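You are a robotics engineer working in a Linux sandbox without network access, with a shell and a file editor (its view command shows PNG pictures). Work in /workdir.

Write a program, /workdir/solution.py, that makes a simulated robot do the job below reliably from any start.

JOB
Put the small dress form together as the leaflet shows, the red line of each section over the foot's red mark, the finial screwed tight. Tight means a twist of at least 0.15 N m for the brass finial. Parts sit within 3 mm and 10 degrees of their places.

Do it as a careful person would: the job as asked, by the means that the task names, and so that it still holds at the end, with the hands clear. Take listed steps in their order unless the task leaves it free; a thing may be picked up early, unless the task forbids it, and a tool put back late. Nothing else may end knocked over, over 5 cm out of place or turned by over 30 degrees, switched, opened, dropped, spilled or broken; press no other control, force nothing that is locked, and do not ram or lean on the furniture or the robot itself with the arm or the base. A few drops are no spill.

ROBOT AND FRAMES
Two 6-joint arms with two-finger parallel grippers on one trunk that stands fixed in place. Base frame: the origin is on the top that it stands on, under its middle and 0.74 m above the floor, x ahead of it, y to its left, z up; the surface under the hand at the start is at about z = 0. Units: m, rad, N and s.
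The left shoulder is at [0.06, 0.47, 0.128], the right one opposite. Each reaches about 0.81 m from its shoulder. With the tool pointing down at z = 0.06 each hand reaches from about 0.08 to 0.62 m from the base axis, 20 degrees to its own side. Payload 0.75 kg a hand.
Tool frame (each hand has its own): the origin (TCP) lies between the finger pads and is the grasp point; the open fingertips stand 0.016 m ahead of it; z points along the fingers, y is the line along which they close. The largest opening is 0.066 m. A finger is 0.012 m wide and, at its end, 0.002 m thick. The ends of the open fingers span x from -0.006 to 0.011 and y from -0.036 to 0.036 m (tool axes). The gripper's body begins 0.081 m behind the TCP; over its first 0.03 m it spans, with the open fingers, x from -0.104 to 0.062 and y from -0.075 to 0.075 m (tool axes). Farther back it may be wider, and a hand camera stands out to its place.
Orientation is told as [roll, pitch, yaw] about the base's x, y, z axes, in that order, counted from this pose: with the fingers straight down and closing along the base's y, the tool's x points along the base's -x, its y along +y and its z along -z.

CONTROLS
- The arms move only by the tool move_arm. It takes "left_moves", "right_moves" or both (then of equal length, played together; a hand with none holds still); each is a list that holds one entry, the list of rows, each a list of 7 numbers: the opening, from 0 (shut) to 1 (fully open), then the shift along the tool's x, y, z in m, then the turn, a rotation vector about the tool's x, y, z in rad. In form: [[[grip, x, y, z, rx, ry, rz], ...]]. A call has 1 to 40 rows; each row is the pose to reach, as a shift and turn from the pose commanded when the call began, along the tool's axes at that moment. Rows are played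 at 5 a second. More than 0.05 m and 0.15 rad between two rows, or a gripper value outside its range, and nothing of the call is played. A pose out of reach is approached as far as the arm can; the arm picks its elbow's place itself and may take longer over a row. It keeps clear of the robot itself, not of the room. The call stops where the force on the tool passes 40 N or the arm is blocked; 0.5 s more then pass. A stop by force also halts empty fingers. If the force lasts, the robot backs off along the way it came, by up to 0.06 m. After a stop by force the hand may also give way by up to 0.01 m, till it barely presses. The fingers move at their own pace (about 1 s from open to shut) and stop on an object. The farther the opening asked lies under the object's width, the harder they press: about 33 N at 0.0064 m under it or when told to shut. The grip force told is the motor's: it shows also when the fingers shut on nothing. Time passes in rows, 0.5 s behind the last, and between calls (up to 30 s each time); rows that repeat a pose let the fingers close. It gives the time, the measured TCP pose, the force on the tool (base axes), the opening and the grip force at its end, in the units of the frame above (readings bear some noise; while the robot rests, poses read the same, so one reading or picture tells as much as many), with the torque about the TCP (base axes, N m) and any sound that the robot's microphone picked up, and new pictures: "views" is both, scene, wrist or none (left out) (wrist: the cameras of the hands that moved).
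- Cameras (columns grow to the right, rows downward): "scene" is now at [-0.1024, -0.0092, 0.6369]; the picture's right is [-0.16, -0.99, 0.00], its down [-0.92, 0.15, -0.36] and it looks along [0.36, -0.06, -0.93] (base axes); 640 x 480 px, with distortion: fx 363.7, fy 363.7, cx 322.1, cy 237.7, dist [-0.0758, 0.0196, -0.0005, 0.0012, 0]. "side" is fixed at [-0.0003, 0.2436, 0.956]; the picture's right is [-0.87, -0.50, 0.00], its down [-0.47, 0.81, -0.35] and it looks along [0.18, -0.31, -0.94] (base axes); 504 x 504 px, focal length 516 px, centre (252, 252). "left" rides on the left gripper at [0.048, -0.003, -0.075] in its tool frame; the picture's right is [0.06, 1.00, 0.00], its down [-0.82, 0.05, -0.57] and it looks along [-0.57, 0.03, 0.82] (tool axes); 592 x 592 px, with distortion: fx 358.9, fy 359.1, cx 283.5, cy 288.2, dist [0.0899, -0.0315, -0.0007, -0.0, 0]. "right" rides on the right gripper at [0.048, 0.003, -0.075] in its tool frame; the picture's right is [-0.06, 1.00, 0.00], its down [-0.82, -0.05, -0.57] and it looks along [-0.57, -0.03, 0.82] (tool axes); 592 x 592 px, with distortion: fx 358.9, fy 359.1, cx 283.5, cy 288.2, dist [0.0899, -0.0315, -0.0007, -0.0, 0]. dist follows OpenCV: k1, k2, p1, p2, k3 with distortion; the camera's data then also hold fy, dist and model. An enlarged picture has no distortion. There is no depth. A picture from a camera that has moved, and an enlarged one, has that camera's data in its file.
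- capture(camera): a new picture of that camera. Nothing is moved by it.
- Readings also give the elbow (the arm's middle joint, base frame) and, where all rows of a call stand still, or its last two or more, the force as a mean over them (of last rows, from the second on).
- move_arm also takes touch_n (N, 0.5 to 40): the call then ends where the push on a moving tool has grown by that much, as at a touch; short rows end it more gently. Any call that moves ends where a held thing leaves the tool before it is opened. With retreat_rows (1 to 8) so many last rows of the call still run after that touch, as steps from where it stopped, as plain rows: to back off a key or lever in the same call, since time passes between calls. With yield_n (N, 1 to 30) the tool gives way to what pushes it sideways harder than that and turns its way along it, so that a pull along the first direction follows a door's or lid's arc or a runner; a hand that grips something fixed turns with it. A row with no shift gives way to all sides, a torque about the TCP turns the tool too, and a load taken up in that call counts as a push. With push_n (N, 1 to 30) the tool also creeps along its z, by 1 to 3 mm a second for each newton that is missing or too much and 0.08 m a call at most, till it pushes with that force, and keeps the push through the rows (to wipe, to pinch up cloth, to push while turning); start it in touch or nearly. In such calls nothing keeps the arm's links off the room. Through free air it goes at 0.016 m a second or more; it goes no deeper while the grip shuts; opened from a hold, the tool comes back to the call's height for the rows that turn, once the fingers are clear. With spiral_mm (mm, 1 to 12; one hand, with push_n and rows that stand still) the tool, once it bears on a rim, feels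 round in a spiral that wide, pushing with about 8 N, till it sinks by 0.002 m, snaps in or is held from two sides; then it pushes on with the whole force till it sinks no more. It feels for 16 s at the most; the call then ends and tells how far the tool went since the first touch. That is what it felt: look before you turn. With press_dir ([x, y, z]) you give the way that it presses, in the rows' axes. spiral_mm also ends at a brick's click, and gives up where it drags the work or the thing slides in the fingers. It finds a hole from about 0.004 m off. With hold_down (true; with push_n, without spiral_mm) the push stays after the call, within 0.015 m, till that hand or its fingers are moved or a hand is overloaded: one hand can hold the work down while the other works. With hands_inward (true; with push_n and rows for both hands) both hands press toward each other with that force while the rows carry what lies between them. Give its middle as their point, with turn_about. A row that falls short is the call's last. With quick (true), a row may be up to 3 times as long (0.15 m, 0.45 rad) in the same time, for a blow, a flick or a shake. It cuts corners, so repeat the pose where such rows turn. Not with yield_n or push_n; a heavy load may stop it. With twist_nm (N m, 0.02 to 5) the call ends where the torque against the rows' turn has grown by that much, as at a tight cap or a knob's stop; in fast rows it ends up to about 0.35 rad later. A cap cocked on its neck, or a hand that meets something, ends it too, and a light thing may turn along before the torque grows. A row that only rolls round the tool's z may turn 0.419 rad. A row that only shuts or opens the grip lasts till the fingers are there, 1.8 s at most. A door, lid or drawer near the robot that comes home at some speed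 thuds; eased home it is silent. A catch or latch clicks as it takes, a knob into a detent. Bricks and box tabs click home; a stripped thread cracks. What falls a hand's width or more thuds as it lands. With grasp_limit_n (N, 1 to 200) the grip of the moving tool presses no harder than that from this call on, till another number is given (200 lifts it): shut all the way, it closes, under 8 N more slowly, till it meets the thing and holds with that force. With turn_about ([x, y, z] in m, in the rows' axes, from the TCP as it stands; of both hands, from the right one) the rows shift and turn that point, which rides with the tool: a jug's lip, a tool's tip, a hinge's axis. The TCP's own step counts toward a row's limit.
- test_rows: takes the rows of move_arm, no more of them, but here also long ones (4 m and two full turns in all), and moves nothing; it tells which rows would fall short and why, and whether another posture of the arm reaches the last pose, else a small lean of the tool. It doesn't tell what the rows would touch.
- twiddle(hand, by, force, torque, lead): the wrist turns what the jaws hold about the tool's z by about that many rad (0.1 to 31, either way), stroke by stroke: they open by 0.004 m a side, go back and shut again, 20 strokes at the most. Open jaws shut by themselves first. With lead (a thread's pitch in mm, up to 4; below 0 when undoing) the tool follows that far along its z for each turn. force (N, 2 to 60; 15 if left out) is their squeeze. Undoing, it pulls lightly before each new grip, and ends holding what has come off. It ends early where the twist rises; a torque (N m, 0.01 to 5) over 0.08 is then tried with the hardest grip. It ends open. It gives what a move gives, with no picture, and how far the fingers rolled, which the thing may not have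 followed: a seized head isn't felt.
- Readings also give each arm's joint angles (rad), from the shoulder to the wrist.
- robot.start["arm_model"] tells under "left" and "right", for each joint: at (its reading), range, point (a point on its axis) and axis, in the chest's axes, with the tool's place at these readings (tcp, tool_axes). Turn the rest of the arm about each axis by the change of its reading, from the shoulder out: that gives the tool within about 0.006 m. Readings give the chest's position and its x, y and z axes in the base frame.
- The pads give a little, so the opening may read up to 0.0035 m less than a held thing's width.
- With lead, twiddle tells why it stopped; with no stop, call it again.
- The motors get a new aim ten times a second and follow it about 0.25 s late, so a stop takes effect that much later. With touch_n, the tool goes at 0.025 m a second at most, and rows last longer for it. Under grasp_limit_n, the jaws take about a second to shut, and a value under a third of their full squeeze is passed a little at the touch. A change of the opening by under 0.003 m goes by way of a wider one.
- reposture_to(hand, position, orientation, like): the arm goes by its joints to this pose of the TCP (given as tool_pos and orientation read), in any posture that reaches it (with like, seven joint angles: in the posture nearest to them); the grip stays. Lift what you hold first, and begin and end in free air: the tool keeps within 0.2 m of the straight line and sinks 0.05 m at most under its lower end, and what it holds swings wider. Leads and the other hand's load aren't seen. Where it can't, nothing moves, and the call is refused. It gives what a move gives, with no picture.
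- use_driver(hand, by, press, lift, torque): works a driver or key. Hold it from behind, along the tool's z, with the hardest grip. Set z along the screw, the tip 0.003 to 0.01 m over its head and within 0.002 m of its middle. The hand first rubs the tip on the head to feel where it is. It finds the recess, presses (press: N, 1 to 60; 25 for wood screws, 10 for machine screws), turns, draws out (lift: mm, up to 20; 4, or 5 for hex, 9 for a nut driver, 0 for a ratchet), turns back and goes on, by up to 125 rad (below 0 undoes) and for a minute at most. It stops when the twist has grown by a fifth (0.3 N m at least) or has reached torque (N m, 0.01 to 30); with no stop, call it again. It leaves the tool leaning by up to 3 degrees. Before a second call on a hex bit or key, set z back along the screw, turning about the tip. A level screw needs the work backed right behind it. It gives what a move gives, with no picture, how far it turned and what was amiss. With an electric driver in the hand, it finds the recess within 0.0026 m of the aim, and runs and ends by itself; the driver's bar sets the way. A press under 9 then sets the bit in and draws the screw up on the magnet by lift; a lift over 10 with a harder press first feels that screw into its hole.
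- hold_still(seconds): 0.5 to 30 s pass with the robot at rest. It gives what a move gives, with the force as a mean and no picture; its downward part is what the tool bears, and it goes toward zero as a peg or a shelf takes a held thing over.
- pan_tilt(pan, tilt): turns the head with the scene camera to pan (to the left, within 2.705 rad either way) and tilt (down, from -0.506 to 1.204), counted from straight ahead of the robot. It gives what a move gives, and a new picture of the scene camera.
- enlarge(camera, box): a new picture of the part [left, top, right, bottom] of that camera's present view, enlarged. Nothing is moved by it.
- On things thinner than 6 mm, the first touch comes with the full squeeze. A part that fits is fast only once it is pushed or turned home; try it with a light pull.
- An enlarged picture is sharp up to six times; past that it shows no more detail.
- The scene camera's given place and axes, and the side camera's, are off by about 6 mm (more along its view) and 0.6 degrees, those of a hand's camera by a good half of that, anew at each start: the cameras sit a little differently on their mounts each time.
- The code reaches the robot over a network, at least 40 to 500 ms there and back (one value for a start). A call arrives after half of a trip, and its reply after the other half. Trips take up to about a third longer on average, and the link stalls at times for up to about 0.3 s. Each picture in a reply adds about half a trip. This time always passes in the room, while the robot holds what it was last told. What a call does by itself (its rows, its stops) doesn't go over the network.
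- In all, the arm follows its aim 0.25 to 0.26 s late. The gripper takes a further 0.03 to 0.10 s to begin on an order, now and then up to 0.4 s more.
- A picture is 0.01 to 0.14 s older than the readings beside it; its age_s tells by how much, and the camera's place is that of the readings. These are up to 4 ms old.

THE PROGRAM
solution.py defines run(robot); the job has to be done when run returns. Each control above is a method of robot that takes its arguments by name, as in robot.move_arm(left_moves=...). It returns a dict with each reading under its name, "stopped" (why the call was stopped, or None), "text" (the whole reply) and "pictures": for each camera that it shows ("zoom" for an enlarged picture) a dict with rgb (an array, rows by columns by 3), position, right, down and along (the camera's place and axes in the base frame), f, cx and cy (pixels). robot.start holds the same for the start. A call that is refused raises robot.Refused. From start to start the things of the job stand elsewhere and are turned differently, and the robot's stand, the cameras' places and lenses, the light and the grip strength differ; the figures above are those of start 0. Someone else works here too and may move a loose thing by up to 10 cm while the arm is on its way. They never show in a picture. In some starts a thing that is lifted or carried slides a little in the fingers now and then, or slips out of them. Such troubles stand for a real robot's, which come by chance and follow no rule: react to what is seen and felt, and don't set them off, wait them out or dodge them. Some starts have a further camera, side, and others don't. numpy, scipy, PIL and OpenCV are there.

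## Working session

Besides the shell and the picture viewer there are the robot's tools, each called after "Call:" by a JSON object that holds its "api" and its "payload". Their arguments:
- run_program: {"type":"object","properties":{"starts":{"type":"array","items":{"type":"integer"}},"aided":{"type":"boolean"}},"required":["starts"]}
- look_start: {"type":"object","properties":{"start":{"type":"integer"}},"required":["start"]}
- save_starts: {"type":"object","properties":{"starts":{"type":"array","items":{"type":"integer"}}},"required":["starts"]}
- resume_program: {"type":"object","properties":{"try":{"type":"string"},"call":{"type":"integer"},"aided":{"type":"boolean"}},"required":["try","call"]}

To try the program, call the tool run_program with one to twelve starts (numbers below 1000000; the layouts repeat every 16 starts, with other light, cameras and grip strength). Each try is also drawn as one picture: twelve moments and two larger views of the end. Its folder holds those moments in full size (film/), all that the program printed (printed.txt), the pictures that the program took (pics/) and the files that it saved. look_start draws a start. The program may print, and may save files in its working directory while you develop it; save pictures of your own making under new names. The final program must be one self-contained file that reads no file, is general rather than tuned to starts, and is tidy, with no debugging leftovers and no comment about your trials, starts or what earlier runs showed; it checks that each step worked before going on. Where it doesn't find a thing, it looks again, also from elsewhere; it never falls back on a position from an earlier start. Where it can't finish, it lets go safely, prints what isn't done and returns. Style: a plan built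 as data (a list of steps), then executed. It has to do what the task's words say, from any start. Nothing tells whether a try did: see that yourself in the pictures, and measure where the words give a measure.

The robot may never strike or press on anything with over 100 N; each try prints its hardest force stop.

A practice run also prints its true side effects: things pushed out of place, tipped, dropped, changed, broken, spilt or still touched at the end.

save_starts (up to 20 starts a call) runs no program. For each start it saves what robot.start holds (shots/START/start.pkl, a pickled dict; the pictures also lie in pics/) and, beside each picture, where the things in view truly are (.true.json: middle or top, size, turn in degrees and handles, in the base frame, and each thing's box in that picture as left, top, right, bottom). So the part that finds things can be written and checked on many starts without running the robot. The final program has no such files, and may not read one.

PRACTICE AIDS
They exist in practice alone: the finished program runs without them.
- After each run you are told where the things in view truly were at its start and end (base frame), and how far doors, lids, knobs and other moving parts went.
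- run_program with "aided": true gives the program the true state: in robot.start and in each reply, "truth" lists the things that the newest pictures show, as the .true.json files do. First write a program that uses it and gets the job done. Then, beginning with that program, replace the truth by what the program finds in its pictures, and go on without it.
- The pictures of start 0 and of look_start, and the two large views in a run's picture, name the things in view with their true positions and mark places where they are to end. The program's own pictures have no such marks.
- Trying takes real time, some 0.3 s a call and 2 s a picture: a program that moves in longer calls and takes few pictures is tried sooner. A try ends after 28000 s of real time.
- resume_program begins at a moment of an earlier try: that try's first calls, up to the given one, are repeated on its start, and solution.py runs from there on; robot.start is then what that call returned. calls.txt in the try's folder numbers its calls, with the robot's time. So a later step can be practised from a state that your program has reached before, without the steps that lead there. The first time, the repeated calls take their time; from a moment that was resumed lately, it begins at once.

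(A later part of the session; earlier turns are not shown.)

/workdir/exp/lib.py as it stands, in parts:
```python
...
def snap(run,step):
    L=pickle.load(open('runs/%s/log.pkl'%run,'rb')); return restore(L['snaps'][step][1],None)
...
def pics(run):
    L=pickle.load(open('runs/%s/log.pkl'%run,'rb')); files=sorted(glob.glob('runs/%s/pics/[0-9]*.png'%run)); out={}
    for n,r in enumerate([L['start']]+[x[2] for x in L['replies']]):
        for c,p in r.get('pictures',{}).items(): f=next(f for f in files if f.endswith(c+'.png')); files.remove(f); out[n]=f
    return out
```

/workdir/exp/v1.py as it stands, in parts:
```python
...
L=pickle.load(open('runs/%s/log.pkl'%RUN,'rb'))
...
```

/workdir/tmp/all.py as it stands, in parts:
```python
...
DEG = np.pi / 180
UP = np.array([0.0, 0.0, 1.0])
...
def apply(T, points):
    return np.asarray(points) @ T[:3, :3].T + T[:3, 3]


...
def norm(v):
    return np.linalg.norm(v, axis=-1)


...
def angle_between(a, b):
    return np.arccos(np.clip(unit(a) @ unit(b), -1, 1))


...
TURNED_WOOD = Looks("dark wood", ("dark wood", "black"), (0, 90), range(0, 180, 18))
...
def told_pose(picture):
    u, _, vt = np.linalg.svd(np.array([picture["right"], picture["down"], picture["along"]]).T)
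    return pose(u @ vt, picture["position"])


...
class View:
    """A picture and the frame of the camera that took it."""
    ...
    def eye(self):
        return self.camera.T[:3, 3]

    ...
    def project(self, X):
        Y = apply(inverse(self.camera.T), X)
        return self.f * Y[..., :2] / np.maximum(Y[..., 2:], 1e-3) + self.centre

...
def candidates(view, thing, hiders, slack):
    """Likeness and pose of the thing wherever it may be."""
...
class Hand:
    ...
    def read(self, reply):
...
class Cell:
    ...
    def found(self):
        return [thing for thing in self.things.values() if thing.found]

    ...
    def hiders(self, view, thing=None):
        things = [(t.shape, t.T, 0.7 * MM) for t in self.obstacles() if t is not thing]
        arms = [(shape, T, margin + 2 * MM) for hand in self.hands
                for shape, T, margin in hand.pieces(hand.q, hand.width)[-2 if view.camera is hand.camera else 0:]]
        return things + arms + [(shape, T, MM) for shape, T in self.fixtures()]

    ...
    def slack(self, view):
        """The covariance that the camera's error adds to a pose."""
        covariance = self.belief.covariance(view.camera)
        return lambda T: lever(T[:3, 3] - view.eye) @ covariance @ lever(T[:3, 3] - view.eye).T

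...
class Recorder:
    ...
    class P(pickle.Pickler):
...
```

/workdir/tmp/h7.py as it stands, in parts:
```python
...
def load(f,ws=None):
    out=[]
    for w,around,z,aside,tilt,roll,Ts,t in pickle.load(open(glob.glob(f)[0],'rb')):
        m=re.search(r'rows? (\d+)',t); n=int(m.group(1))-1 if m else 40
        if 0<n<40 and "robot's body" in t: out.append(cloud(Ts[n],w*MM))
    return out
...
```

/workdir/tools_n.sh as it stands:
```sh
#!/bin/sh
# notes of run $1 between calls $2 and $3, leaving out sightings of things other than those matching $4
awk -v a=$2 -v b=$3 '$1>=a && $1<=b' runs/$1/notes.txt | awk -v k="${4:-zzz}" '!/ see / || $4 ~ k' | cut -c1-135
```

```bash
cd /workdir; cat src/p_form.py src/z_plan.py
```

```text
# ---------------------------------------------------------------- the dress form

TIGHT = 0.15  # N m
AWKWARD = 0.85  # the cost of a hold above which the stand is better moved
STROKE = 2.75  # rad of the last joint, either way


@dataclass
class Joint:
    """A part, what it goes onto, and the heights on that at which its underside enters and comes to rest."""
    part: str
    base: str
    entry: float
    seat: float

    @property
    def run(self):
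        return self.entry - self.seat

    @property
    def rise(self):
        """How high over its seat the part is brought before it is lined up."""
        return self.run + (11 if self.part == "finial" else 20) * MM


POLE = Joint("pole", "foot", 40 * MM, 10 * MM)
COLUMN, HIP, WAIST, BUST, NECK, PLATE, FINIAL = (
    Joint(part, "pole", SHAPES["pole"].height, seat * MM) for part, seat in
    [("column", 34), ("hip", 70), ("waist", 120), ("bust", 162), ("neck", 233), ("plate", 253), ("finial", 262)])


class Builder(Worker):
    def __init__(self, robot):
        super().__init__(robot)
        self.foot, self.pole = self.cell.foot, self.cell.pole
        self.entered, self.pushed_by, self.pushed_for = None, np.zeros(3), None

    def seats(self, joint):
        return [self.things[joint.base].T @ pose(about_z(k * np.pi / 2), UP * joint.seat) for k in range(4)]

    def goals(self, joint):
        """The poses in which the part sits right."""
        return [T for T in self.seats(joint) if not len(SHAPES[joint.part].red) or T[:3, 0] @ self.foot.T[:3, 0] > 0.7]

    def nearest_goal(self, joint):
        return min(self.goals(joint), key=lambda goal: apart(goal, self.things[joint.part].T))

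    def height_on(self, joint, play=3.5 * MM):
        """How high over its seat the part is, or None if it isn't in line with it."""
        miss = inverse(self.nearest_goal(joint)) @ self.things[joint.part].T
        if norm(miss[:2, 3]) < play and norm(turn_of(miss[:3, :3])) < 12 * DEG:
            return miss[2, 3]

    def seated(self, joint):
        thing, height = self.things[joint.part], self.height_on(joint)
        return thing.found and thing.parent is self.things[joint.base] and height is not None and abs(height) < 2.5 * MM

    def pin_on(self, joint, down):
        """Takes in that the part is on its base, to within their play, and perhaps all the way down."""
        thing, goal = self.things[joint.part], self.nearest_goal(joint)
        self.belief.pin(thing, self.things[joint.base], goal, [0.4 * MM, 0.4 * MM, 0.3 * MM if down else 1],
                        np.array([0.9, 0.9, 2.5]) * DEG, thing.T)

    def loosen_stand(self, amount):
        """Allows for the foot having slid and the pole having rocked in it."""
        foot, pole, shift, tilt = self.foot, self.pole, amount * MM, amount * DEG
        self.belief.loosen(foot, np.array([1, 1, 0.02]) * shift, np.array([0.02, 0.02, 0.7]) * tilt, foot.T)
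        if pole.parent is foot:
            self.belief.loosen(pole, 0.1 * MM, np.array([0.25, 0.25, 1]) * tilt, foot.T @ pose(None, UP * POLE.entry))

    def stack(self):
        return self.cell.riding_on(self.foot)

    def line_up(self, hand, joint, from_head):
        """Measures the held part and what it goes onto."""
        cell, base = self.cell, self.things[joint.base]
        views = [self.check_hold(hand)]
        if from_head:
            views.append(cell.close_up(hand.held.middle, apply(base.T, UP * (joint.entry - 25 * MM))))
        seen = []
        for view in views:
            seen.append(cell.sight(view, base))
            cell.look(view, [t for t in self.stack() if t is not base] + [hand.held] * (view.camera is cell.scene))
        if from_head and True not in seen:
            if False in seen or cell.sight(cell.close_up(self.foot.middle), self.foot) is False:
                raise Trouble(f"the {base.name} isn't where it was")

    def bring_over(self, hand, joint, yaw=0.0):
        """Brings the held part just over its entry. Returns the tool's pose for each height over the seat."""
        thing, base = hand.held, self.things[joint.base]
        hold, room = Hold(hand, inverse(thing.local), hand.width), Room(self.cell, hand)
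        options = cheapest([(hold.strain(goal, joint.rise) + apart(goal, thing.T), goal) for goal in self.goals(joint)],
                           lambda goal: hold.risk(room, shifted(goal, UP * 5 * MM), joint.rise - 5 * MM), 4)
        if not options:
            raise Trouble(f"the {thing.name} can't be fitted as it is held")
        seat = inverse(base.T) @ options[0][1] @ pose(about_z(yaw))

        def tool_at(height):
            return base.T @ shifted(seat, UP * height) @ inverse(thing.local)

        self.travel(hand, tool_at(joint.rise))
        self.line_up(hand, joint, from_head=True)
        hand.settle(tool_at(joint.run + 8 * MM), 2 * MM, 2, thing.local[:3, 3], [1, 1, 0.5])
        self.line_up(hand, joint, from_head=joint.part == "pole")
        hand.settle(tool_at(joint.run + 4 * MM), 0.8 * MM, 5, thing.local[:3, 3], [1, 1, 0.3])
        return tool_at

    def slide_on(self, hand, joint):
        """Threads the held part, turned a little either way if it catches, and takes it down to its seat."""
        inside = max(joint.run - 20 * MM, 0)
        for yaw in (0, 6 * DEG, -6 * DEG):
            tool_at = self.bring_over(hand, joint, yaw)
            self.entered = joint
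            hand.glide(tool_at(inside), 0.15, free=False)
            self.loosen_stand(1)
            self.line_up(hand, joint, from_head=False)
            height = self.height_on(joint, 5 * MM)
            if height is not None and height < inside + 4.5 * MM:
                break
            hand.glide(shifted(hand.T, UP * 30 * MM))
            self.entered = None
        else:
            raise Trouble(f"the {joint.part} doesn't go on")
        self.pin_on(joint, down=False)
        for _ in range(2):
            height = (inverse(self.nearest_goal(joint)) @ hand.held.T)[2, 3]
            if height > 1.5 * MM:
                hand.glide(tool_at(-0.5 * MM), 0.3, free=False)
        self.let_go(hand, self.things[joint.base])
        self.entered = None

    def check_seat(self, hand, joint):
        """Raises unless the part that the hand has let go shows on its seat."""
        cell, thing = self.cell, self.things[joint.part]
        self.pin_on(joint, down=True)
        self.belief.loosen(thing, np.array([0.3, 0.3, 2]) * MM, 1 * DEG, thing.T)
        self.loosen_stand(2)
        near = cell.sight(cell.capture(hand), thing)
        self.withdraw(hand)
        view = cell.close_up(thing.middle, apply(self.things[joint.base].T, UP * joint.seat))
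        cell.look(view, [other for other in self.stack() if other is not thing])
        if not cell.sight(view, thing) and not near:
            self.belief.attach(thing, None)
            thing.found = False
        if not self.seated(joint):
            raise Trouble(f"the {thing.name} doesn't sit on its place")
        self.pin_on(joint, down=True)

    def find_on_base(self, joint):
        """Looks whether a part that was lost has come to rest on its base."""
        thing, base = self.things[joint.part], self.things[joint.base]
        view = self.cell.close_up(*(apply(base.T, UP * z) for z in (joint.seat, joint.entry + thing.shape.height)))
        self.loosen_stand(2)
        self.cell.look(view, self.stack())
        hiders, fits = self.cell.hiders(view, thing), []
        heights = np.unique(np.maximum(joint.run - np.array([0, 3.5 * MM, 7 * MM, 12 * MM, joint.run]), 0))
        for seat, height in itertools.product(self.seats(joint), heights):
            T = shifted(seat, UP * height)
            sighting = view.fit(thing.shape, T, T, scatter(T, 1.5 * MM, 4 * DEG, T), hiders)
            fits.append((likeness(view, thing, sighting, hiders) - 0.05 * (height > 0), T))
        score, T = max(fits, key=lambda fit: fit[0])
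        if score > 0.55:
            self.belief.put(thing, T, base)
            self.belief.loosen(thing, 1.5 * MM, 4 * DEG, T)
            thing.found, thing.front = True, 0.0
            self.cell.sight(view, thing)

    def locate(self, joint):
        thing = self.things[joint.part]
        if not thing.found and norm((thing.middle - self.foot.middle)[:2]) < 60 * MM:
            self.find_on_base(joint)
        self.check_table()
        if not thing.found:
            self.search(thing)
        self.confirm_front(thing)

    def awkwardness(self, joint, shift=0.0):
        """The cost of the best hold that has room to fit the part, were the stand shifted."""
        poses = {thing.name: shifted(thing.T, shift) if thing in self.stack() else None for thing in self.cell.found()}
        chooser = Chooser(self.cell, self.things[joint.part], **poses)
        givings = chooser.givings([shifted(self.goals(joint)[0], shift)], joint.rise)
        options = cheapest(givings, lambda hold, goal: 0 if chooser.risk(hold, goal, joint.rise) < 3 else np.inf, 1)
        return options[0][0] if options else np.inf

    def bring_within_reach(self, joint):
        """Pushes the foot a little where the part is hard to fit otherwise, minding the parts that come later."""
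        def pushes():
            for shift in self.shifts(self.foot):
                cost = self.awkwardness(joint, shift) if norm(self.pushed_by + shift) < 43 * MM else np.inf
                if cost < now:
                    cost += sum(min(self.awkwardness(other, shift), 4) for other in later)
                    yield cost + norm(shift) / 0.07, before, shift

        later = [other for other in (WAIST, BUST, FINIAL) if other.seat > joint.seat]
        now, before = self.awkwardness(joint), self.foot.middle
        if now == np.inf or now > AWKWARD and self.pushed_for is not joint and norm(self.pushed_by) < 20 * MM:
            self.pushed_for = joint
            try:
                self.push(self.foot, pushes())
            finally:
                self.pushed_by += self.foot.middle - before

    def stand_up(self, joint):
        """A section that has fallen over is too wide for the fingers, so it is tipped till it stands."""
        thing = self.things[joint.part]
        for _ in range(6):
            if thing.looks is not SECTION or thing.T[2, 2] > 0.7:
                return
            self.help_up(thing)
            self.locate(joint)
        raise Trouble(f"the {thing.name} doesn't stand up")

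    def fetch(self, joint):
        """Takes the part in a hold that can fit it, putting it down between holds as needed. Returns the hand."""
        thing = self.things[joint.part]
        self.bring_within_reach(joint)
        self.stand_up(joint)
        for fair in (3.5, 5, 7, np.inf, np.inf):
            lift = Chooser.LIFT if thing.parent is None else (self.nearest_goal(joint) - thing.T)[2, 3] + joint.rise
            chooser = Chooser(self.cell, thing, lift)
            hold, spot = chooser.choose(self.goals(joint), joint.rise, fair)
            if hold is None:
                self.make_room(thing, chooser.cost_of_taking)
            else:
                self.pick(hold, thing, lift)
                if spot is None:
                    return hold.hand
                self.set_down(hold.hand, spot)
                self.withdraw(hold.hand)
            self.locate(joint)
        raise Trouble(f"no good hold on the {thing.name} was reached")

    def fit(self, joint):
        self.locate(joint)
        if not self.seated(joint):
            hand = self.fetch(joint)
            self.slide_on(hand, joint)
            self.check_seat(hand, joint)

    def start_thread(self, hand, joint):
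        """Sets the held finial on the stud with a light push."""
        thing = hand.held
        for _ in range(3):
            if angle_between(thing.T[:3, 2], -hand.T[:3, 2]) > 6 * DEG or norm(thing.local[:2, 3]) > 4 * MM:
                raise Trouble(f"the {thing.name} sits askew in the fingers")
            tool_at = self.bring_over(hand, joint)
            hand.glide(tool_at(joint.run - 6 * MM), 0.15, free=False)
            self.loosen_stand(1)
            self.line_up(hand, joint, from_head=False)
            height = self.height_on(joint, 2.5 * MM)
            if height is not None and height < joint.run - 2.2 * MM:
                break
            hand.glide(shifted(hand.T, UP * 14 * MM))
        else:
            raise Trouble(f"the {thing.name} doesn't go on")
        self.pin_on(joint, down=False)
        self.belief.attach(thing, self.pole)
        hand.held = None

    def over_finial(self, hand, joint):
        """The tool's pose, at its present roll, for gripping the finial on the stud."""
        T = self.things[joint.part].T
        return pose(swing(hand.T[:3, 2], -self.pole.T[:3, 2]) @ hand.T[:3, :3], apply(T, UP * 22.5 * MM))

    def grip_anew(self, hand, joint, roll=-STROKE):
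        """Opens, rolls back, makes sure that the finial is on the stud and between the fingers, and shuts."""
        thing = self.things[joint.part]
        hand.open_to(40 * MM)
        hand.roll_to(roll)
        self.loosen_stand(1)
        self.belief.loosen(thing, np.array([0.2, 0.2, 1]) * MM, 0.5 * DEG, thing.T)
        if thing in self.cell.look(self.cell.capture(hand), self.stack()) or self.height_on(joint) is None:
            raise Trouble(f"the {thing.name} isn't on the stud")
        hand.settle(self.over_finial(hand, joint), 1.7 * MM, 3)
        hand.open_to(0)
        if not 20 * MM < hand.width < 28.5 * MM:
            raise Trouble(f"the fingers closed to {hand.width / MM:.0f} mm on the {thing.name}")

    def run_down(self, hand, joint):
        """Turns the finial stroke by stroke till it begins to resist."""
        for _ in range(14):
            if hand.roll_to(STROKE, 1.5 * MM, twist_nm=0.12):
                return
            self.things[joint.part].nudge(np.r_[-UP * 0.9 * MM, 0, 0, 0])
            self.grip_anew(hand, joint)
        raise Trouble(f"the {joint.part} doesn't take on the thread")

    def tighten(self, hand, joint):
        """Turns on in slow strokes, bearing down so that the foot holds, till the twist is well over what is asked.

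        The margin is made smaller where the fingers or the foot slip first.
        """
        before = self.foot.T
        for margin in (1.7, 1.7, 1.7, 1.6, 1.5, 1.4, 1.3, 1.3):
            self.grip_anew(hand, joint)
            if angle_between(before[:3, 0], self.foot.T[:3, 0]) > 10 * DEG:
                margin = 1.3
            hand.roll_to(hand.linkage.read[5], 3 * MM)
            resisted = hand.roll_to(hand.linkage.read[5] + 0.6, 0, 0.06, twist_nm=margin * TIGHT)
            self.loosen_stand(7)
            if resisted:
                return
        raise Trouble(f"the {joint.part} doesn't get tight")

    def red_line_errors(self):
        """By how much each section's red line is turned from the foot's mark."""
        return [heading(self.foot.T[:3, :3].T @ thing.T[:3, 0]) for thing in self.stack()[1:] if len(thing.shape.red)]

    def turn_back(self, hand, joint):
        """Tightening turns the form through the play of its square holes. This brings the red lines back."""
        self.grip_anew(hand, joint, hand.linkage.read[5].clip(-STROKE + 0.5, STROKE))
        hand.roll_to(hand.linkage.read[5] + np.clip(np.mean(self.red_line_errors()), -8 * DEG, 0), 0, 0.05)
        self.loosen_stand(4)

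    def screw_on(self, joint):
        thing = self.things[joint.part]
        self.locate(joint)
        if thing.parent is self.pole and self.height_on(joint) is not None:
            hold = Chooser(self.cell, thing, 0).from_above()
            hand = hold.hand
            self.approach(hold, thing)
            self.grip_anew(hand, joint)
        else:
            hand = self.fetch(joint)
            self.start_thread(hand, joint)
        self.run_down(hand, joint)
        self.tighten(hand, joint)
        self.turn_back(hand, joint)
        self.let_go(hand)
        self.check_seat(hand, joint)

    def check_form(self, *joints):
        """Looks the finished form over."""
        self.loosen_stand(1)
        self.cell.look(self.cell.close_up(*(thing.middle for thing in self.stack())), self.stack())
        astray = [joint.part for joint in joints if not self.seated(joint)]
        if astray:
            raise Trouble(f"these aren't seen on their places: {', '.join(astray)}")
        if np.abs(self.red_line_errors()).max() > 10 * DEG:
            raise Trouble("a red line isn't over the foot's mark")

    def recover(self):
        """Gets both hands empty and clear: a part that is on its way down stays there, another is put back."""
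        entered, self.entered = self.entered, None
        for hand in self.hands:
            if hand.held and not entered:
                with suppress(*MISHAPS):
                    self.put_back(hand)
            thing = hand.held
            if thing or hand.grip == 0 or self.between_fingers(hand):
                with suppress(*MISHAPS):
                    self.let_go(hand)
            for _ in range(3):
                with suppress(*MISHAPS):
                    self.withdraw(hand)
            if thing:
                thing.found = False


# ---------------------------------------------------------------- the plan

@dataclass
class Step:
    title: str
    skill: Callable
    arguments: tuple = ()


PLAN = [
    Step("clear the view", Builder.clear_view),
    Step("look over the table", Builder.survey),
    Step("learn the left arm's errors", Builder.calibrate, ("left",)),
    Step("learn the right arm's errors", Builder.calibrate, ("right",)),
    Step("stand the pole in the foot", Builder.fit, (POLE,)),
    Step("slide on the column", Builder.fit, (COLUMN,)),
    Step("slide on the hip section", Builder.fit, (HIP,)),
    Step("slide on the waist section", Builder.fit, (WAIST,)),
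    Step("slide on the bust section", Builder.fit, (BUST,)),
    Step("slide on the neck piece", Builder.fit, (NECK,)),
    Step("slide on the neck plate", Builder.fit, (PLATE,)),
    Step("screw the finial on", Builder.screw_on, (FINIAL,)),
    Step("look the form over", Builder.check_form, (POLE, COLUMN, HIP, WAIST, BUST, NECK, PLATE, FINIAL)),
]
ATTEMPTS = 12


def carry_out(builder, step):
    for _ in range(ATTEMPTS):
        try:
            step.skill(builder, *step.arguments)
            return True
        except MISHAPS as trouble:
            print(f"Trying to {step.title}: {trouble}.")
            builder.recover()
    return False


def run(robot):
    builder = Builder(robot)
    for number, step in enumerate(PLAN):
        if not carry_out(builder, step):
            print("Not done: " + "; ".join(left.title for left in PLAN[number:]) + ".")
            return
    print("The dress form is put together.")
```

```bash
cd /workdir; export LC_ALL=C OMP_NUM_THREADS=1; cat > tmp/s2.py <<'E'
exec(open('exp/lib.py').read())
for RUN in sys.argv[1:]:
    b=snap(RUN,2); c=b.cell; L=pickle.load(open('runs/%s/log.pkl'%RUN,'rb')); P=pics(RUN); out=[]
    for n in range(12,L['snaps'][2][0]+1):
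        p=dict(L['replies'][n-1][2]['pictures']['zoom']); p['rgb']=cv2.imread(P[n])[:,:,::-1].copy()
        c.head.local=told_pose(p); v=View(p,c.scene)
        mid=[t for t in c.found() if t.looks is TURNED_WOOD and norm(v.project(t.middle)-v.size/2)<70]
        if not mid: continue
        t=mid[0]; s='%s:'%t.name
        for o in ('column','plate'):
            o=c.things[o]; hid=[h for h in c.hiders(v,o) if h[0] is not t.shape]
            opts=[(sc,T) for sc,T in candidates(v,o,hid,c.slack(v)) if norm((apply(T,o.shape.middle)-t.middle)[:2])<0.03]
            sc,T=max(opts,key=lambda x:x[0],default=(0,np.eye(4)))
            s+=' %s %.2f low %.0f tilt %.0f'%(o.name[0],sc,apply(T,o.shape.cloud)[:,2].min()*1000,angle_between(T[:3,2],UP)/DEG)
        out.append(s)
    print(RUN,' || '.join(out),flush=True)
E
(timeout 500 python tmp/s2.py 045_start135 045_start13{0,1,2,3,4,6,7,8,9} > tmp/s2a.txt 2>&1 &) ; timeout 500 python tmp/s2.py 037_start1{18,19,20,21,22,23,24,25,26,27} 2>&1; sleep 3; cat tmp/s2a.txt
```

```text
037_start118 column: c 0.11 low 3 tilt 8 p 0.10 low 4 tilt 10 || plate: c 0.32 low 2 tilt 5 p 0.88 low 2 tilt 1
037_start119 column: c 0.87 low 2 tilt 0 p 0.49 low 4 tilt 19 || plate: c 0.51 low -14 tilt 18 p 0.74 low 3 tilt 1
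037_start120 column: c 0.94 low 2 tilt 0 p 0.30 low -0 tilt 92 || plate: c 0.35 low 1 tilt 6 p 0.87 low 9 tilt 1
037_start121 column: c 0.89 low 2 tilt 0 p 0.63 low 9 tilt 18 || plate: c 0.24 low -0 tilt 5 p 0.79 low 2 tilt 1
037_start122 column: c 0.89 low 3 tilt 0 p 0.68 low 12 tilt 12 || plate: c 0.30 low -1 tilt 5 p 0.80 low 3 tilt 0
037_start123 column: c 0.80 low 5 tilt 15 p 0.62 low 16 tilt 20 || plate: c 0.34 low -1 tilt 2 p 0.89 low 9 tilt 1
037_start124 column: c 0.79 low 8 tilt 0 p 0.16 low 6 tilt 1 || plate: c 0.66 low -16 tilt 15 p 0.86 low 3 tilt 2
037_start125 column: c 0.91 low 1 tilt 0 p 0.38 low 0 tilt 11 || plate: c 0.30 low 6 tilt 5 p 0.85 low 4 tilt 0
037_start126 column: c 0.88 low 2 tilt 0 p 0.55 low 10 tilt 5 || plate: c 0.26 low 1 tilt 1 p 0.82 low 2 tilt 18
037_start127 column: c 0.93 low 3 tilt 0 p 0.54 low 5 tilt 20 || plate: c 0.36 low -3 tilt 3 p 0.87 low 9 tilt 0
045_start135 column: c 0.68 low -14 tilt 13 p 0.82 low 14 tilt 3 || plate: c 0.91 low 4 tilt 4 p 0.60 low 7 tilt 17
045_start130 column: c 0.94 low 2 tilt 0 p 0.62 low 7 tilt 19 || plate: c 0.18 low 0 tilt 4 p 0.85 low 3 tilt 0
045_start131 column: c 0.93 low 9 tilt 0 p 0.64 low 17 tilt 16 || plate: c 0.36 low -3 tilt 3 p 0.85 low 10 tilt 1
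045_start132 column: c 0.93 low 6 tilt 1 p 0.55 low 6 tilt 21 || plate: c 0.34 low -1 tilt 7 p 0.88 low 4 tilt 1
045_start133 column: c 0.71 low 6 tilt 1 p 0.15 low 4 tilt 4 || plate: c 0.29 low -3 tilt 5 p 0.79 low 3 tilt 1
045_start134 column: c 0.22 low 2 tilt 83 p 0.12 low 4 tilt 10 || plate: c 0.32 low 3 tilt 5 p 0.85 low 3 tilt 1
045_start136 column: c 0.90 low 2 tilt 0 p 0.41 low -2 tilt 10 || plate: c 0.30 low -2 tilt 6 p 0.84 low 9 tilt 0
045_start137 column: c 0.88 low 2 tilt 0 p 0.55 low 7 tilt 19 || plate: c 0.25 low -0 tilt 5 p 0.81 low 2 tilt 1
045_start138 column: c 0.90 low 3 tilt 0 p 0.69 low 11 tilt 14 || plate: c 0.31 low -0 tilt 5 p 0.82 low 4 tilt 1
045_start139 column: c 0.69 low 5 tilt 10 p 0.67 low 24 tilt 16 || plate: c 0.31 low -1 tilt 3 p 0.82 low 8 tilt 0
```

```bash
cd /workdir; sed -n 1,235p src/k_holds.py; ./tools_n.sh 045_start136 47 60 'pole' | cut -c1-120 | head -30
```

```text
# ---------------------------------------------------------------- choosing holds

@dataclass
class Grip:
    """How a thing may be held. A place is a height on its axis and how far ahead of the TCP that lies, in mm.

    Angles are the tool's to that axis, in degrees: the best and the flattest for fitting the thing, and all to try.
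    """
    places: tuple
    spins: range
    best_angle: float
    flattest: float = 70
    angles: tuple = (0, 15, 30, 45, 56, 62, 75, 90, 110, 130, -15, -30, -45, -56)


ANY_SPIN, ACROSS = range(0, 360, 15), range(0, 360, 180)
GRIPS = {
    "pole": Grip(((130, 3), (130, 11)), range(0, 360, 90), 66, 70, (56, 62, 68, 75, 90, 105, -50, -60, -75, -90)),
    "column": Grip(((19, 4), (19, 10)), ANY_SPIN, 58),
    "hip": Grip(((23, 2), (27, 5), (37, 5)), ACROSS, 58),
    "waist": Grip(((22, 2), (26, 5), (36, 5)), ACROSS, 56),
    "bust": Grip(((26, 2), (30, 5), (37, 5)), ACROSS, 50),
    "neck": Grip(((11, 4), (11, 10)), ANY_SPIN, 30),
    "plate": Grip(((5, 5), (5, 11), (5, 15)), ANY_SPIN, 15),
    "finial": Grip(((16.5, 2.5), (16.5, 7), (16.5, 11)), ANY_SPIN, 0, 1),
}


class Hold:
    """A hand and its tool's pose in the frame of a thing, with the costs of that for fitting and for carrying it."""

    def __init__(self, hand, grasp, width, cost=0.0, shakiness=0.0):
        self.hand, self.grasp, self.width, self.cost, self.shakiness = hand, grasp, width, cost, shakiness
        self.opening = min(OPENING, width + 18 * MM)

    def strain(self, T, rise):
        """The joints' cost of holding the thing at T and of rising with it."""
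        tool = T @ self.grasp
        low = strain(self.hand.joints(tool))
        return low if low == np.inf else low + strain(self.hand.joints(shifted(tool, UP * rise)))

    def risk(self, room, T, rise):
        """The cost of how close to other things that takes the hand, coming or going empty included."""
        tool = T @ self.grasp
        gap = room.gap_along(tool, shifted(tool, UP * rise), self.width)
        gap = min(gap, room.standoff(tool, self.opening)[0]) if gap > 0 else gap
        return 3 * np.exp(-gap / (4 * MM)) if gap > 0 else np.inf


def holds_of(thing, hands, grip):
    cloud, holds = thing.shape.cloud, []
    for spin, angle, (rank, (height, pad)) in itertools.product(grip.spins, grip.angles, enumerate(grip.places)):
        R = pointing(spin * DEG, angle * DEG)
        across = cloud[abs(cloud[:, 2] - height * MM) < 10 * MM] @ R[:, 1]
        grasp = pose(R, (UP * height - R[:, 2] * pad) * MM + R[:, 1] * (across.min() + across.max()) / 2)
        if abs(angle) < 65:
            grasp[2, 3] += max(0, 1.7 * MM - apply(grasp, FINGERS[1].cloud)[:, 2].min())
        holds += [Hold(hand, grasp, np.ptp(across), abs(angle - grip.best_angle) / 60 + 0.4 * rank, 0.8 * rank)
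                  for hand in hands]
    return holds


def cheapest(options, further, count):
    """The few cheapest options (cost, ...) whose further cost, which is slow to reckon, is finite; the best first."""
    chosen = []
    for cost, *option in sorted(options, key=lambda option: option[0]):
        if cost == np.inf or len(chosen) == count:
            break
        cost += further(*option)
        if cost < np.inf:
            chosen.append((cost, *option))
    return sorted(chosen, key=lambda option: option[0])


class Chooser:
    """Finds a hold that takes a thing to one of its goals, or first to a spot from where another hold can."""
    LIFT = 40 * MM

    def __init__(self, cell, thing, lift=LIFT, **poses):
        self.cell, self.thing, self.lift = cell, thing, lift
        self.rooms = {hand: Room(cell, hand, **{**poses, thing.name: None}) for hand in cell.hands}
        self.holds, self.risks = holds_of(thing, cell.hands, GRIPS[thing.name]), {}

    def risk(self, hold, T, rise):
        key = hold, T.tobytes()
        if key not in self.risks:
            self.risks[key] = hold.risk(self.rooms[hold.hand], T, rise)
        return self.risks[key]

    def taking(self, hold):
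        """The cost of a hold where the thing lies. Those like one that failed cost more, and at last are given up."""
        failed = sum(hand is hold.hand and apart(grasp, hold.grasp) < 45 * MM for hand, grasp in self.thing.failed)
        return hold.strain(self.thing.T, self.lift) + hold.shakiness + (1.5 * failed if failed < 3 else np.inf)

    def givings(self, goals, rise):
        return [(hold.cost + hold.strain(goal, rise), hold, goal) for hold in self.holds for goal in goals
                if hold.grasp[2, 2] < -np.cos(GRIPS[self.thing.name].flattest * DEG)]

    def cost_of_taking(self, T):
        """The cost of the best of a sample of holds, were the thing to lie at T."""
        holds = [hold for hold in self.holds if (T @ hold.grasp)[2, 2] < -np.cos(66 * DEG)]
        sample = np.random.default_rng(0).permutation(holds)[:120]
        options = cheapest([(hold.strain(T, self.lift) + hold.shakiness, hold) for hold in sample],
                           lambda hold: self.risk(hold, T, self.lift), 4)
        return options[0][0] if options else np.inf

    def direct(self, givings, rise):
        taking = {hold: self.taking(hold) for hold in {option[1] for option in givings if option[0] < np.inf}}
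        options = [(cost + taking[hold], hold, goal) for cost, hold, goal in givings if hold in taking]

        def risk(hold, goal):
            first = self.risk(hold, self.thing.T, self.lift)
            return first if first == np.inf else first + self.risk(hold, goal, rise)

        return cheapest(options, risk, 10)

    def from_above(self):
        """The best hold along the thing's axis for turning it where it is."""
        options = self.direct(self.givings([self.thing.T], 0), 0)
        if not options:
            raise Trouble(f"neither hand can come at the {self.thing.name} from above")
        return options[0][1]

    def spots(self):
        """The cost and the place of free and even spots."""
        cell, room = self.cell, self.rooms[self.cell.hands[0]]
        ring = np.array([level(a) for a in np.arange(12) * np.pi / 6]) * (self.thing.shape.box[1, 0] + 8 * MM)
        spots = []
        for x, y in itertools.product(np.arange(0.08, 0.4, 0.02), np.arange(-0.32, 0.33, 0.02)):
            z = cell.flat_under(ring + [x, y, 0])
            free = room.tree.query([x, y, 15 * MM])[0] - ring[0, 0]
            if z is not None and free > 15 * MM:
                away = norm(self.thing.middle[:2] - [x, y])
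                spots.append((np.exp(-free / 0.04) + away / 0.6, np.array([x, y, z])))
        chosen = []
        for cost, spot in sorted(spots, key=lambda option: option[0]):
            if all(norm(spot - other) > 55 * MM for _, other in chosen):
                chosen.append((cost, spot))
        return chosen

    def rest_poses(self, hold, tilt, spots):
        """The cost and the pose for the ways in which a hold can put the thing down at this tilt."""
        shape, poses = self.thing.shape, []
        for side in (0, np.pi)[:1 + (tilt != 0)]:
            R = about_x(tilt * DEG) @ about_z(side - heading(hold.grasp[:3, 1]))
            offset = R @ shape.middle * [1, 1, 0] + UP * (shape.cloud @ R[2]).min()
            if (R @ hold.grasp[:3, 2])[2] < -np.cos(66 * DEG):
                poses += [(cost, pose(about_z(yaw), spot) @ pose(R, -offset))
                          for cost, spot in spots for yaw in np.arange(12) * np.pi / 6]
        return [(cost + hold.strain(T, self.LIFT), T) for cost, T in poses]

    def by_way_of(self, tilt, seconds):
        """Holds and rest poses at this tilt from which one of the second holds, if any are given, can go on."""
        spots = self.spots()
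        usable = [hold for hold in self.holds if self.rest_poses(hold, tilt, spots[:1])]
        firsts = [option for hand in self.cell.hands for option in cheapest(
            [(self.taking(hold) + abs(hold.grasp[2, 2] + 1) / 2, hold) for hold in usable if hold.hand is hand],
            lambda hold: self.risk(hold, self.thing.T, self.lift), 12)[:3]]
        options = []
        for first_cost, hold in firsts:
            for cost, T in self.rest_poses(hold, tilt, spots):
                if cost < np.inf:
                    nexts = [(more + second.strain(T, self.LIFT), second) for more, second in seconds] or [(0, hold)]
                    options += [(first_cost + cost + more, hold, T, second)
                                for more, second in sorted(nexts, key=lambda option: option[0])[:2]]

        def risk(hold, T, second):
            last = self.risk(second, T, self.LIFT)
            return last if last == np.inf else last + self.risk(hold, T, self.LIFT)

        return cheapest(options, risk, 10)

    def choose(self, goals, rise, fair):
        """A hold, if there is one, and the pose to put the thing down in unless it can go to a goal at a fair cost."""
        givings = self.givings(goals, rise)
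        direct = self.direct(givings, rise)
        if direct and direct[0][0] < fair:
            return direct[0][1], None
        seconds = [option[:2] for hand in self.cell.hands for option in cheapest(
            [option for option in givings if option[1].hand is hand],
            lambda hold, goal: self.risk(hold, goal, rise), 8)[:4]]
        if not seconds:
            raise Trouble(f"neither hand can bring the {self.thing.name} to its place")
        tilts, leaning = self.thing.looks.tilts, angle_between(self.thing.T[:3, 2], UP) / DEG
        staged = self.by_way_of(tilts[0], seconds)
        if direct and (not staged or direct[0][0] < staged[0][0] + 1):
            return direct[0][1], None
        steep = [(0, hold) for hold in self.holds if hold.hand is min(seconds, key=lambda option: option[0])[1].hand
                 and hold.grasp[2, 2] < -0.99 and not hold.shakiness]
        if steep and not staged:
            staged = self.by_way_of(tilts[0], steep[::len(steep) // 6 + 1])
        for tilt in tilts[1:]:
            if not staged and 0 < tilt < leaning + 20 and not len(self.thing.shape.red):
                staged = self.by_way_of(tilt, [])
        return staged[0][1:3] if staged else (None, None)


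class Pushing:
    """The ways to shift a thing with the shut fingertips. The plate would slide off them, so it is dragged."""

    def __init__(self, cell, thing):
        self.cell, self.thing, self.X, self.standoffs = cell, thing, apply(thing.T, thing.shape.cloud), {}
        self.dragged = thing.name == "plate" and abs(thing.T[2, 2]) > 0.9
        riders = {other.name: None for other in cell.riding_on(thing)}
        self.under_way = {hand: Room(cell, hand, **riders) for hand in cell.hands}
        self.coming = self.under_way if self.dragged else {hand: Room(cell, hand) for hand in cell.hands}

    def on_top(self):
        """The cost and the tool's pose for each way to set a corner of the fingertips in the hole or on its rim."""
        for azimuth, tilt, side, rim in itertools.product(range(0, 360, 15), (45, 35), (1, -1), (0, 1)):
            R = pointing(azimuth * DEG, tilt * DEG)
            spot = self.thing.middle + rim * (UP * 1.5 - level(azimuth * DEG) * 13) * MM
            yield (45 - tilt) / 40 + 3 * rim, pose(R * [side, side, 1], spot - R @ [8 * MM, 0, 15 * MM])

    def behind(self, point, way):
        """The cost and the tool's pose for each way to set the fingertips behind the thing, in line with the point."""
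        X, leans = self.X, list(itertools.product((45, 25), (0, 20, -20, 45, -45)))
        if np.ptp(X[:, 2]) < 25 * MM:
            leans += [(0, 0), *itertools.product((45, 25), (85, -85))]
        height = 4.5 * MM if self.thing.name in FLAT else min(self.thing.shape.height / 2, 9 * MM)
        tips = np.array([*point[:2], X[:, 2].min() + height])
        tips -= way * (np.max((tips - X[norm(np.cross(X - tips, way)) < 6 * MM]) @ way, initial=0) + 8 * MM)
        for (tilt, aside), side in itertools.product(leans, (1, -1)):
            R = pointing(heading(way) + aside * DEG, tilt * DEG) @ about_z(side * np.pi / 2)
            corner = np.clip(R[:, 0] @ way * 3, -1, 1) * 5 * MM
            yield (abs(aside) + 45 - tilt) / 40, pose(R, tips - R @ [corner, 0, 16 * MM])

    def standoff(self, hand, first):
        key = hand, first.tobytes()
        if key not in self.standoffs:
            self.standoffs[key] = self.coming[hand].standoff(first, 0)
        return self.standoffs[key]

 47    see scene pole True 0.84 n187 d0.8 (-0.0 -0.0 -0.0)(-0.0 0.0 -0.0)
 47    see scene pole board True 0.92 n192 d0.5 (0.0 -0.1 -0.1)(0.0 -0.0 0.0)
 47 FETCH pole 416s
 47 BRING_WITHIN_REACH pole 416s
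 47   awkward pole 0.32
 47 STAND_UP pole 416s
 47  choose pole right angle -50 (0.0 8.4 137.1) (258 -288 25)
 47 PICK  pole  419s
 47 APPROACH  pole 419s
 48   grip right 30.0 -> 29.9
 49   move right 1 to (158 -342 79) err (1.1 0.5 -0.6)(-0.2 0.2 0.2) F (1 -0 -0)
 50    see hand pole True 0.93 n137 d1.0 (-0.2 0.0 1.0)(-0.0 0.0 -0.1)
 50    see hand pole board True 0.92 n52 d0.8 (-0.2 0.2 0.0)(-0.0 0.1 -0.0)
 51   move right 1 to (155 -343 79) err (-1.6 -0.6 -0.9)(-0.2 0.3 -0.1) F (0 0 -2)
 52   move right 1 to (157 -342 81) err (0.9 0.3 0.9)(0.1 -0.4 0.3) F (0 1 -1)
 53   move right 1 to (122 -335 38) err (0.1 0.4 0.8)(0.2 -0.1 0.1) F (-0 0 -1)
 54   move right 1 to (122 -336 37) err (0.4 -0.1 -0.0)(-0.1 -0.2 0.1) F (1 -0 0)
 55   grip right 0.0 -> 11.2
 56   move right 1 to (123 -335 77) err (0.7 0.2 -0.2)(-0.0 -0.0 0.1) F (1 -0 -2)
 57    see hand pole True 0.95 n43 d2.0 (-0.1 0.0 -0.3)(0.1 0.5 -0.0)
 57 SET_DOWN right  452s
 59   move right 2 to (139 -220 73) err (-0.1 -1.1 -0.0)(0.0 0.1 -0.0) F (-0 1 -0)
 60    see hand pole True 0.98 n43 d2.2 (-0.0 0.0 -0.1)(0.2 0.3 -0.1)
 60    see hand pole board True 0.97 n59 d1.6 (0.0 0.3 0.2)(-0.0 0.0 -0.0)
```

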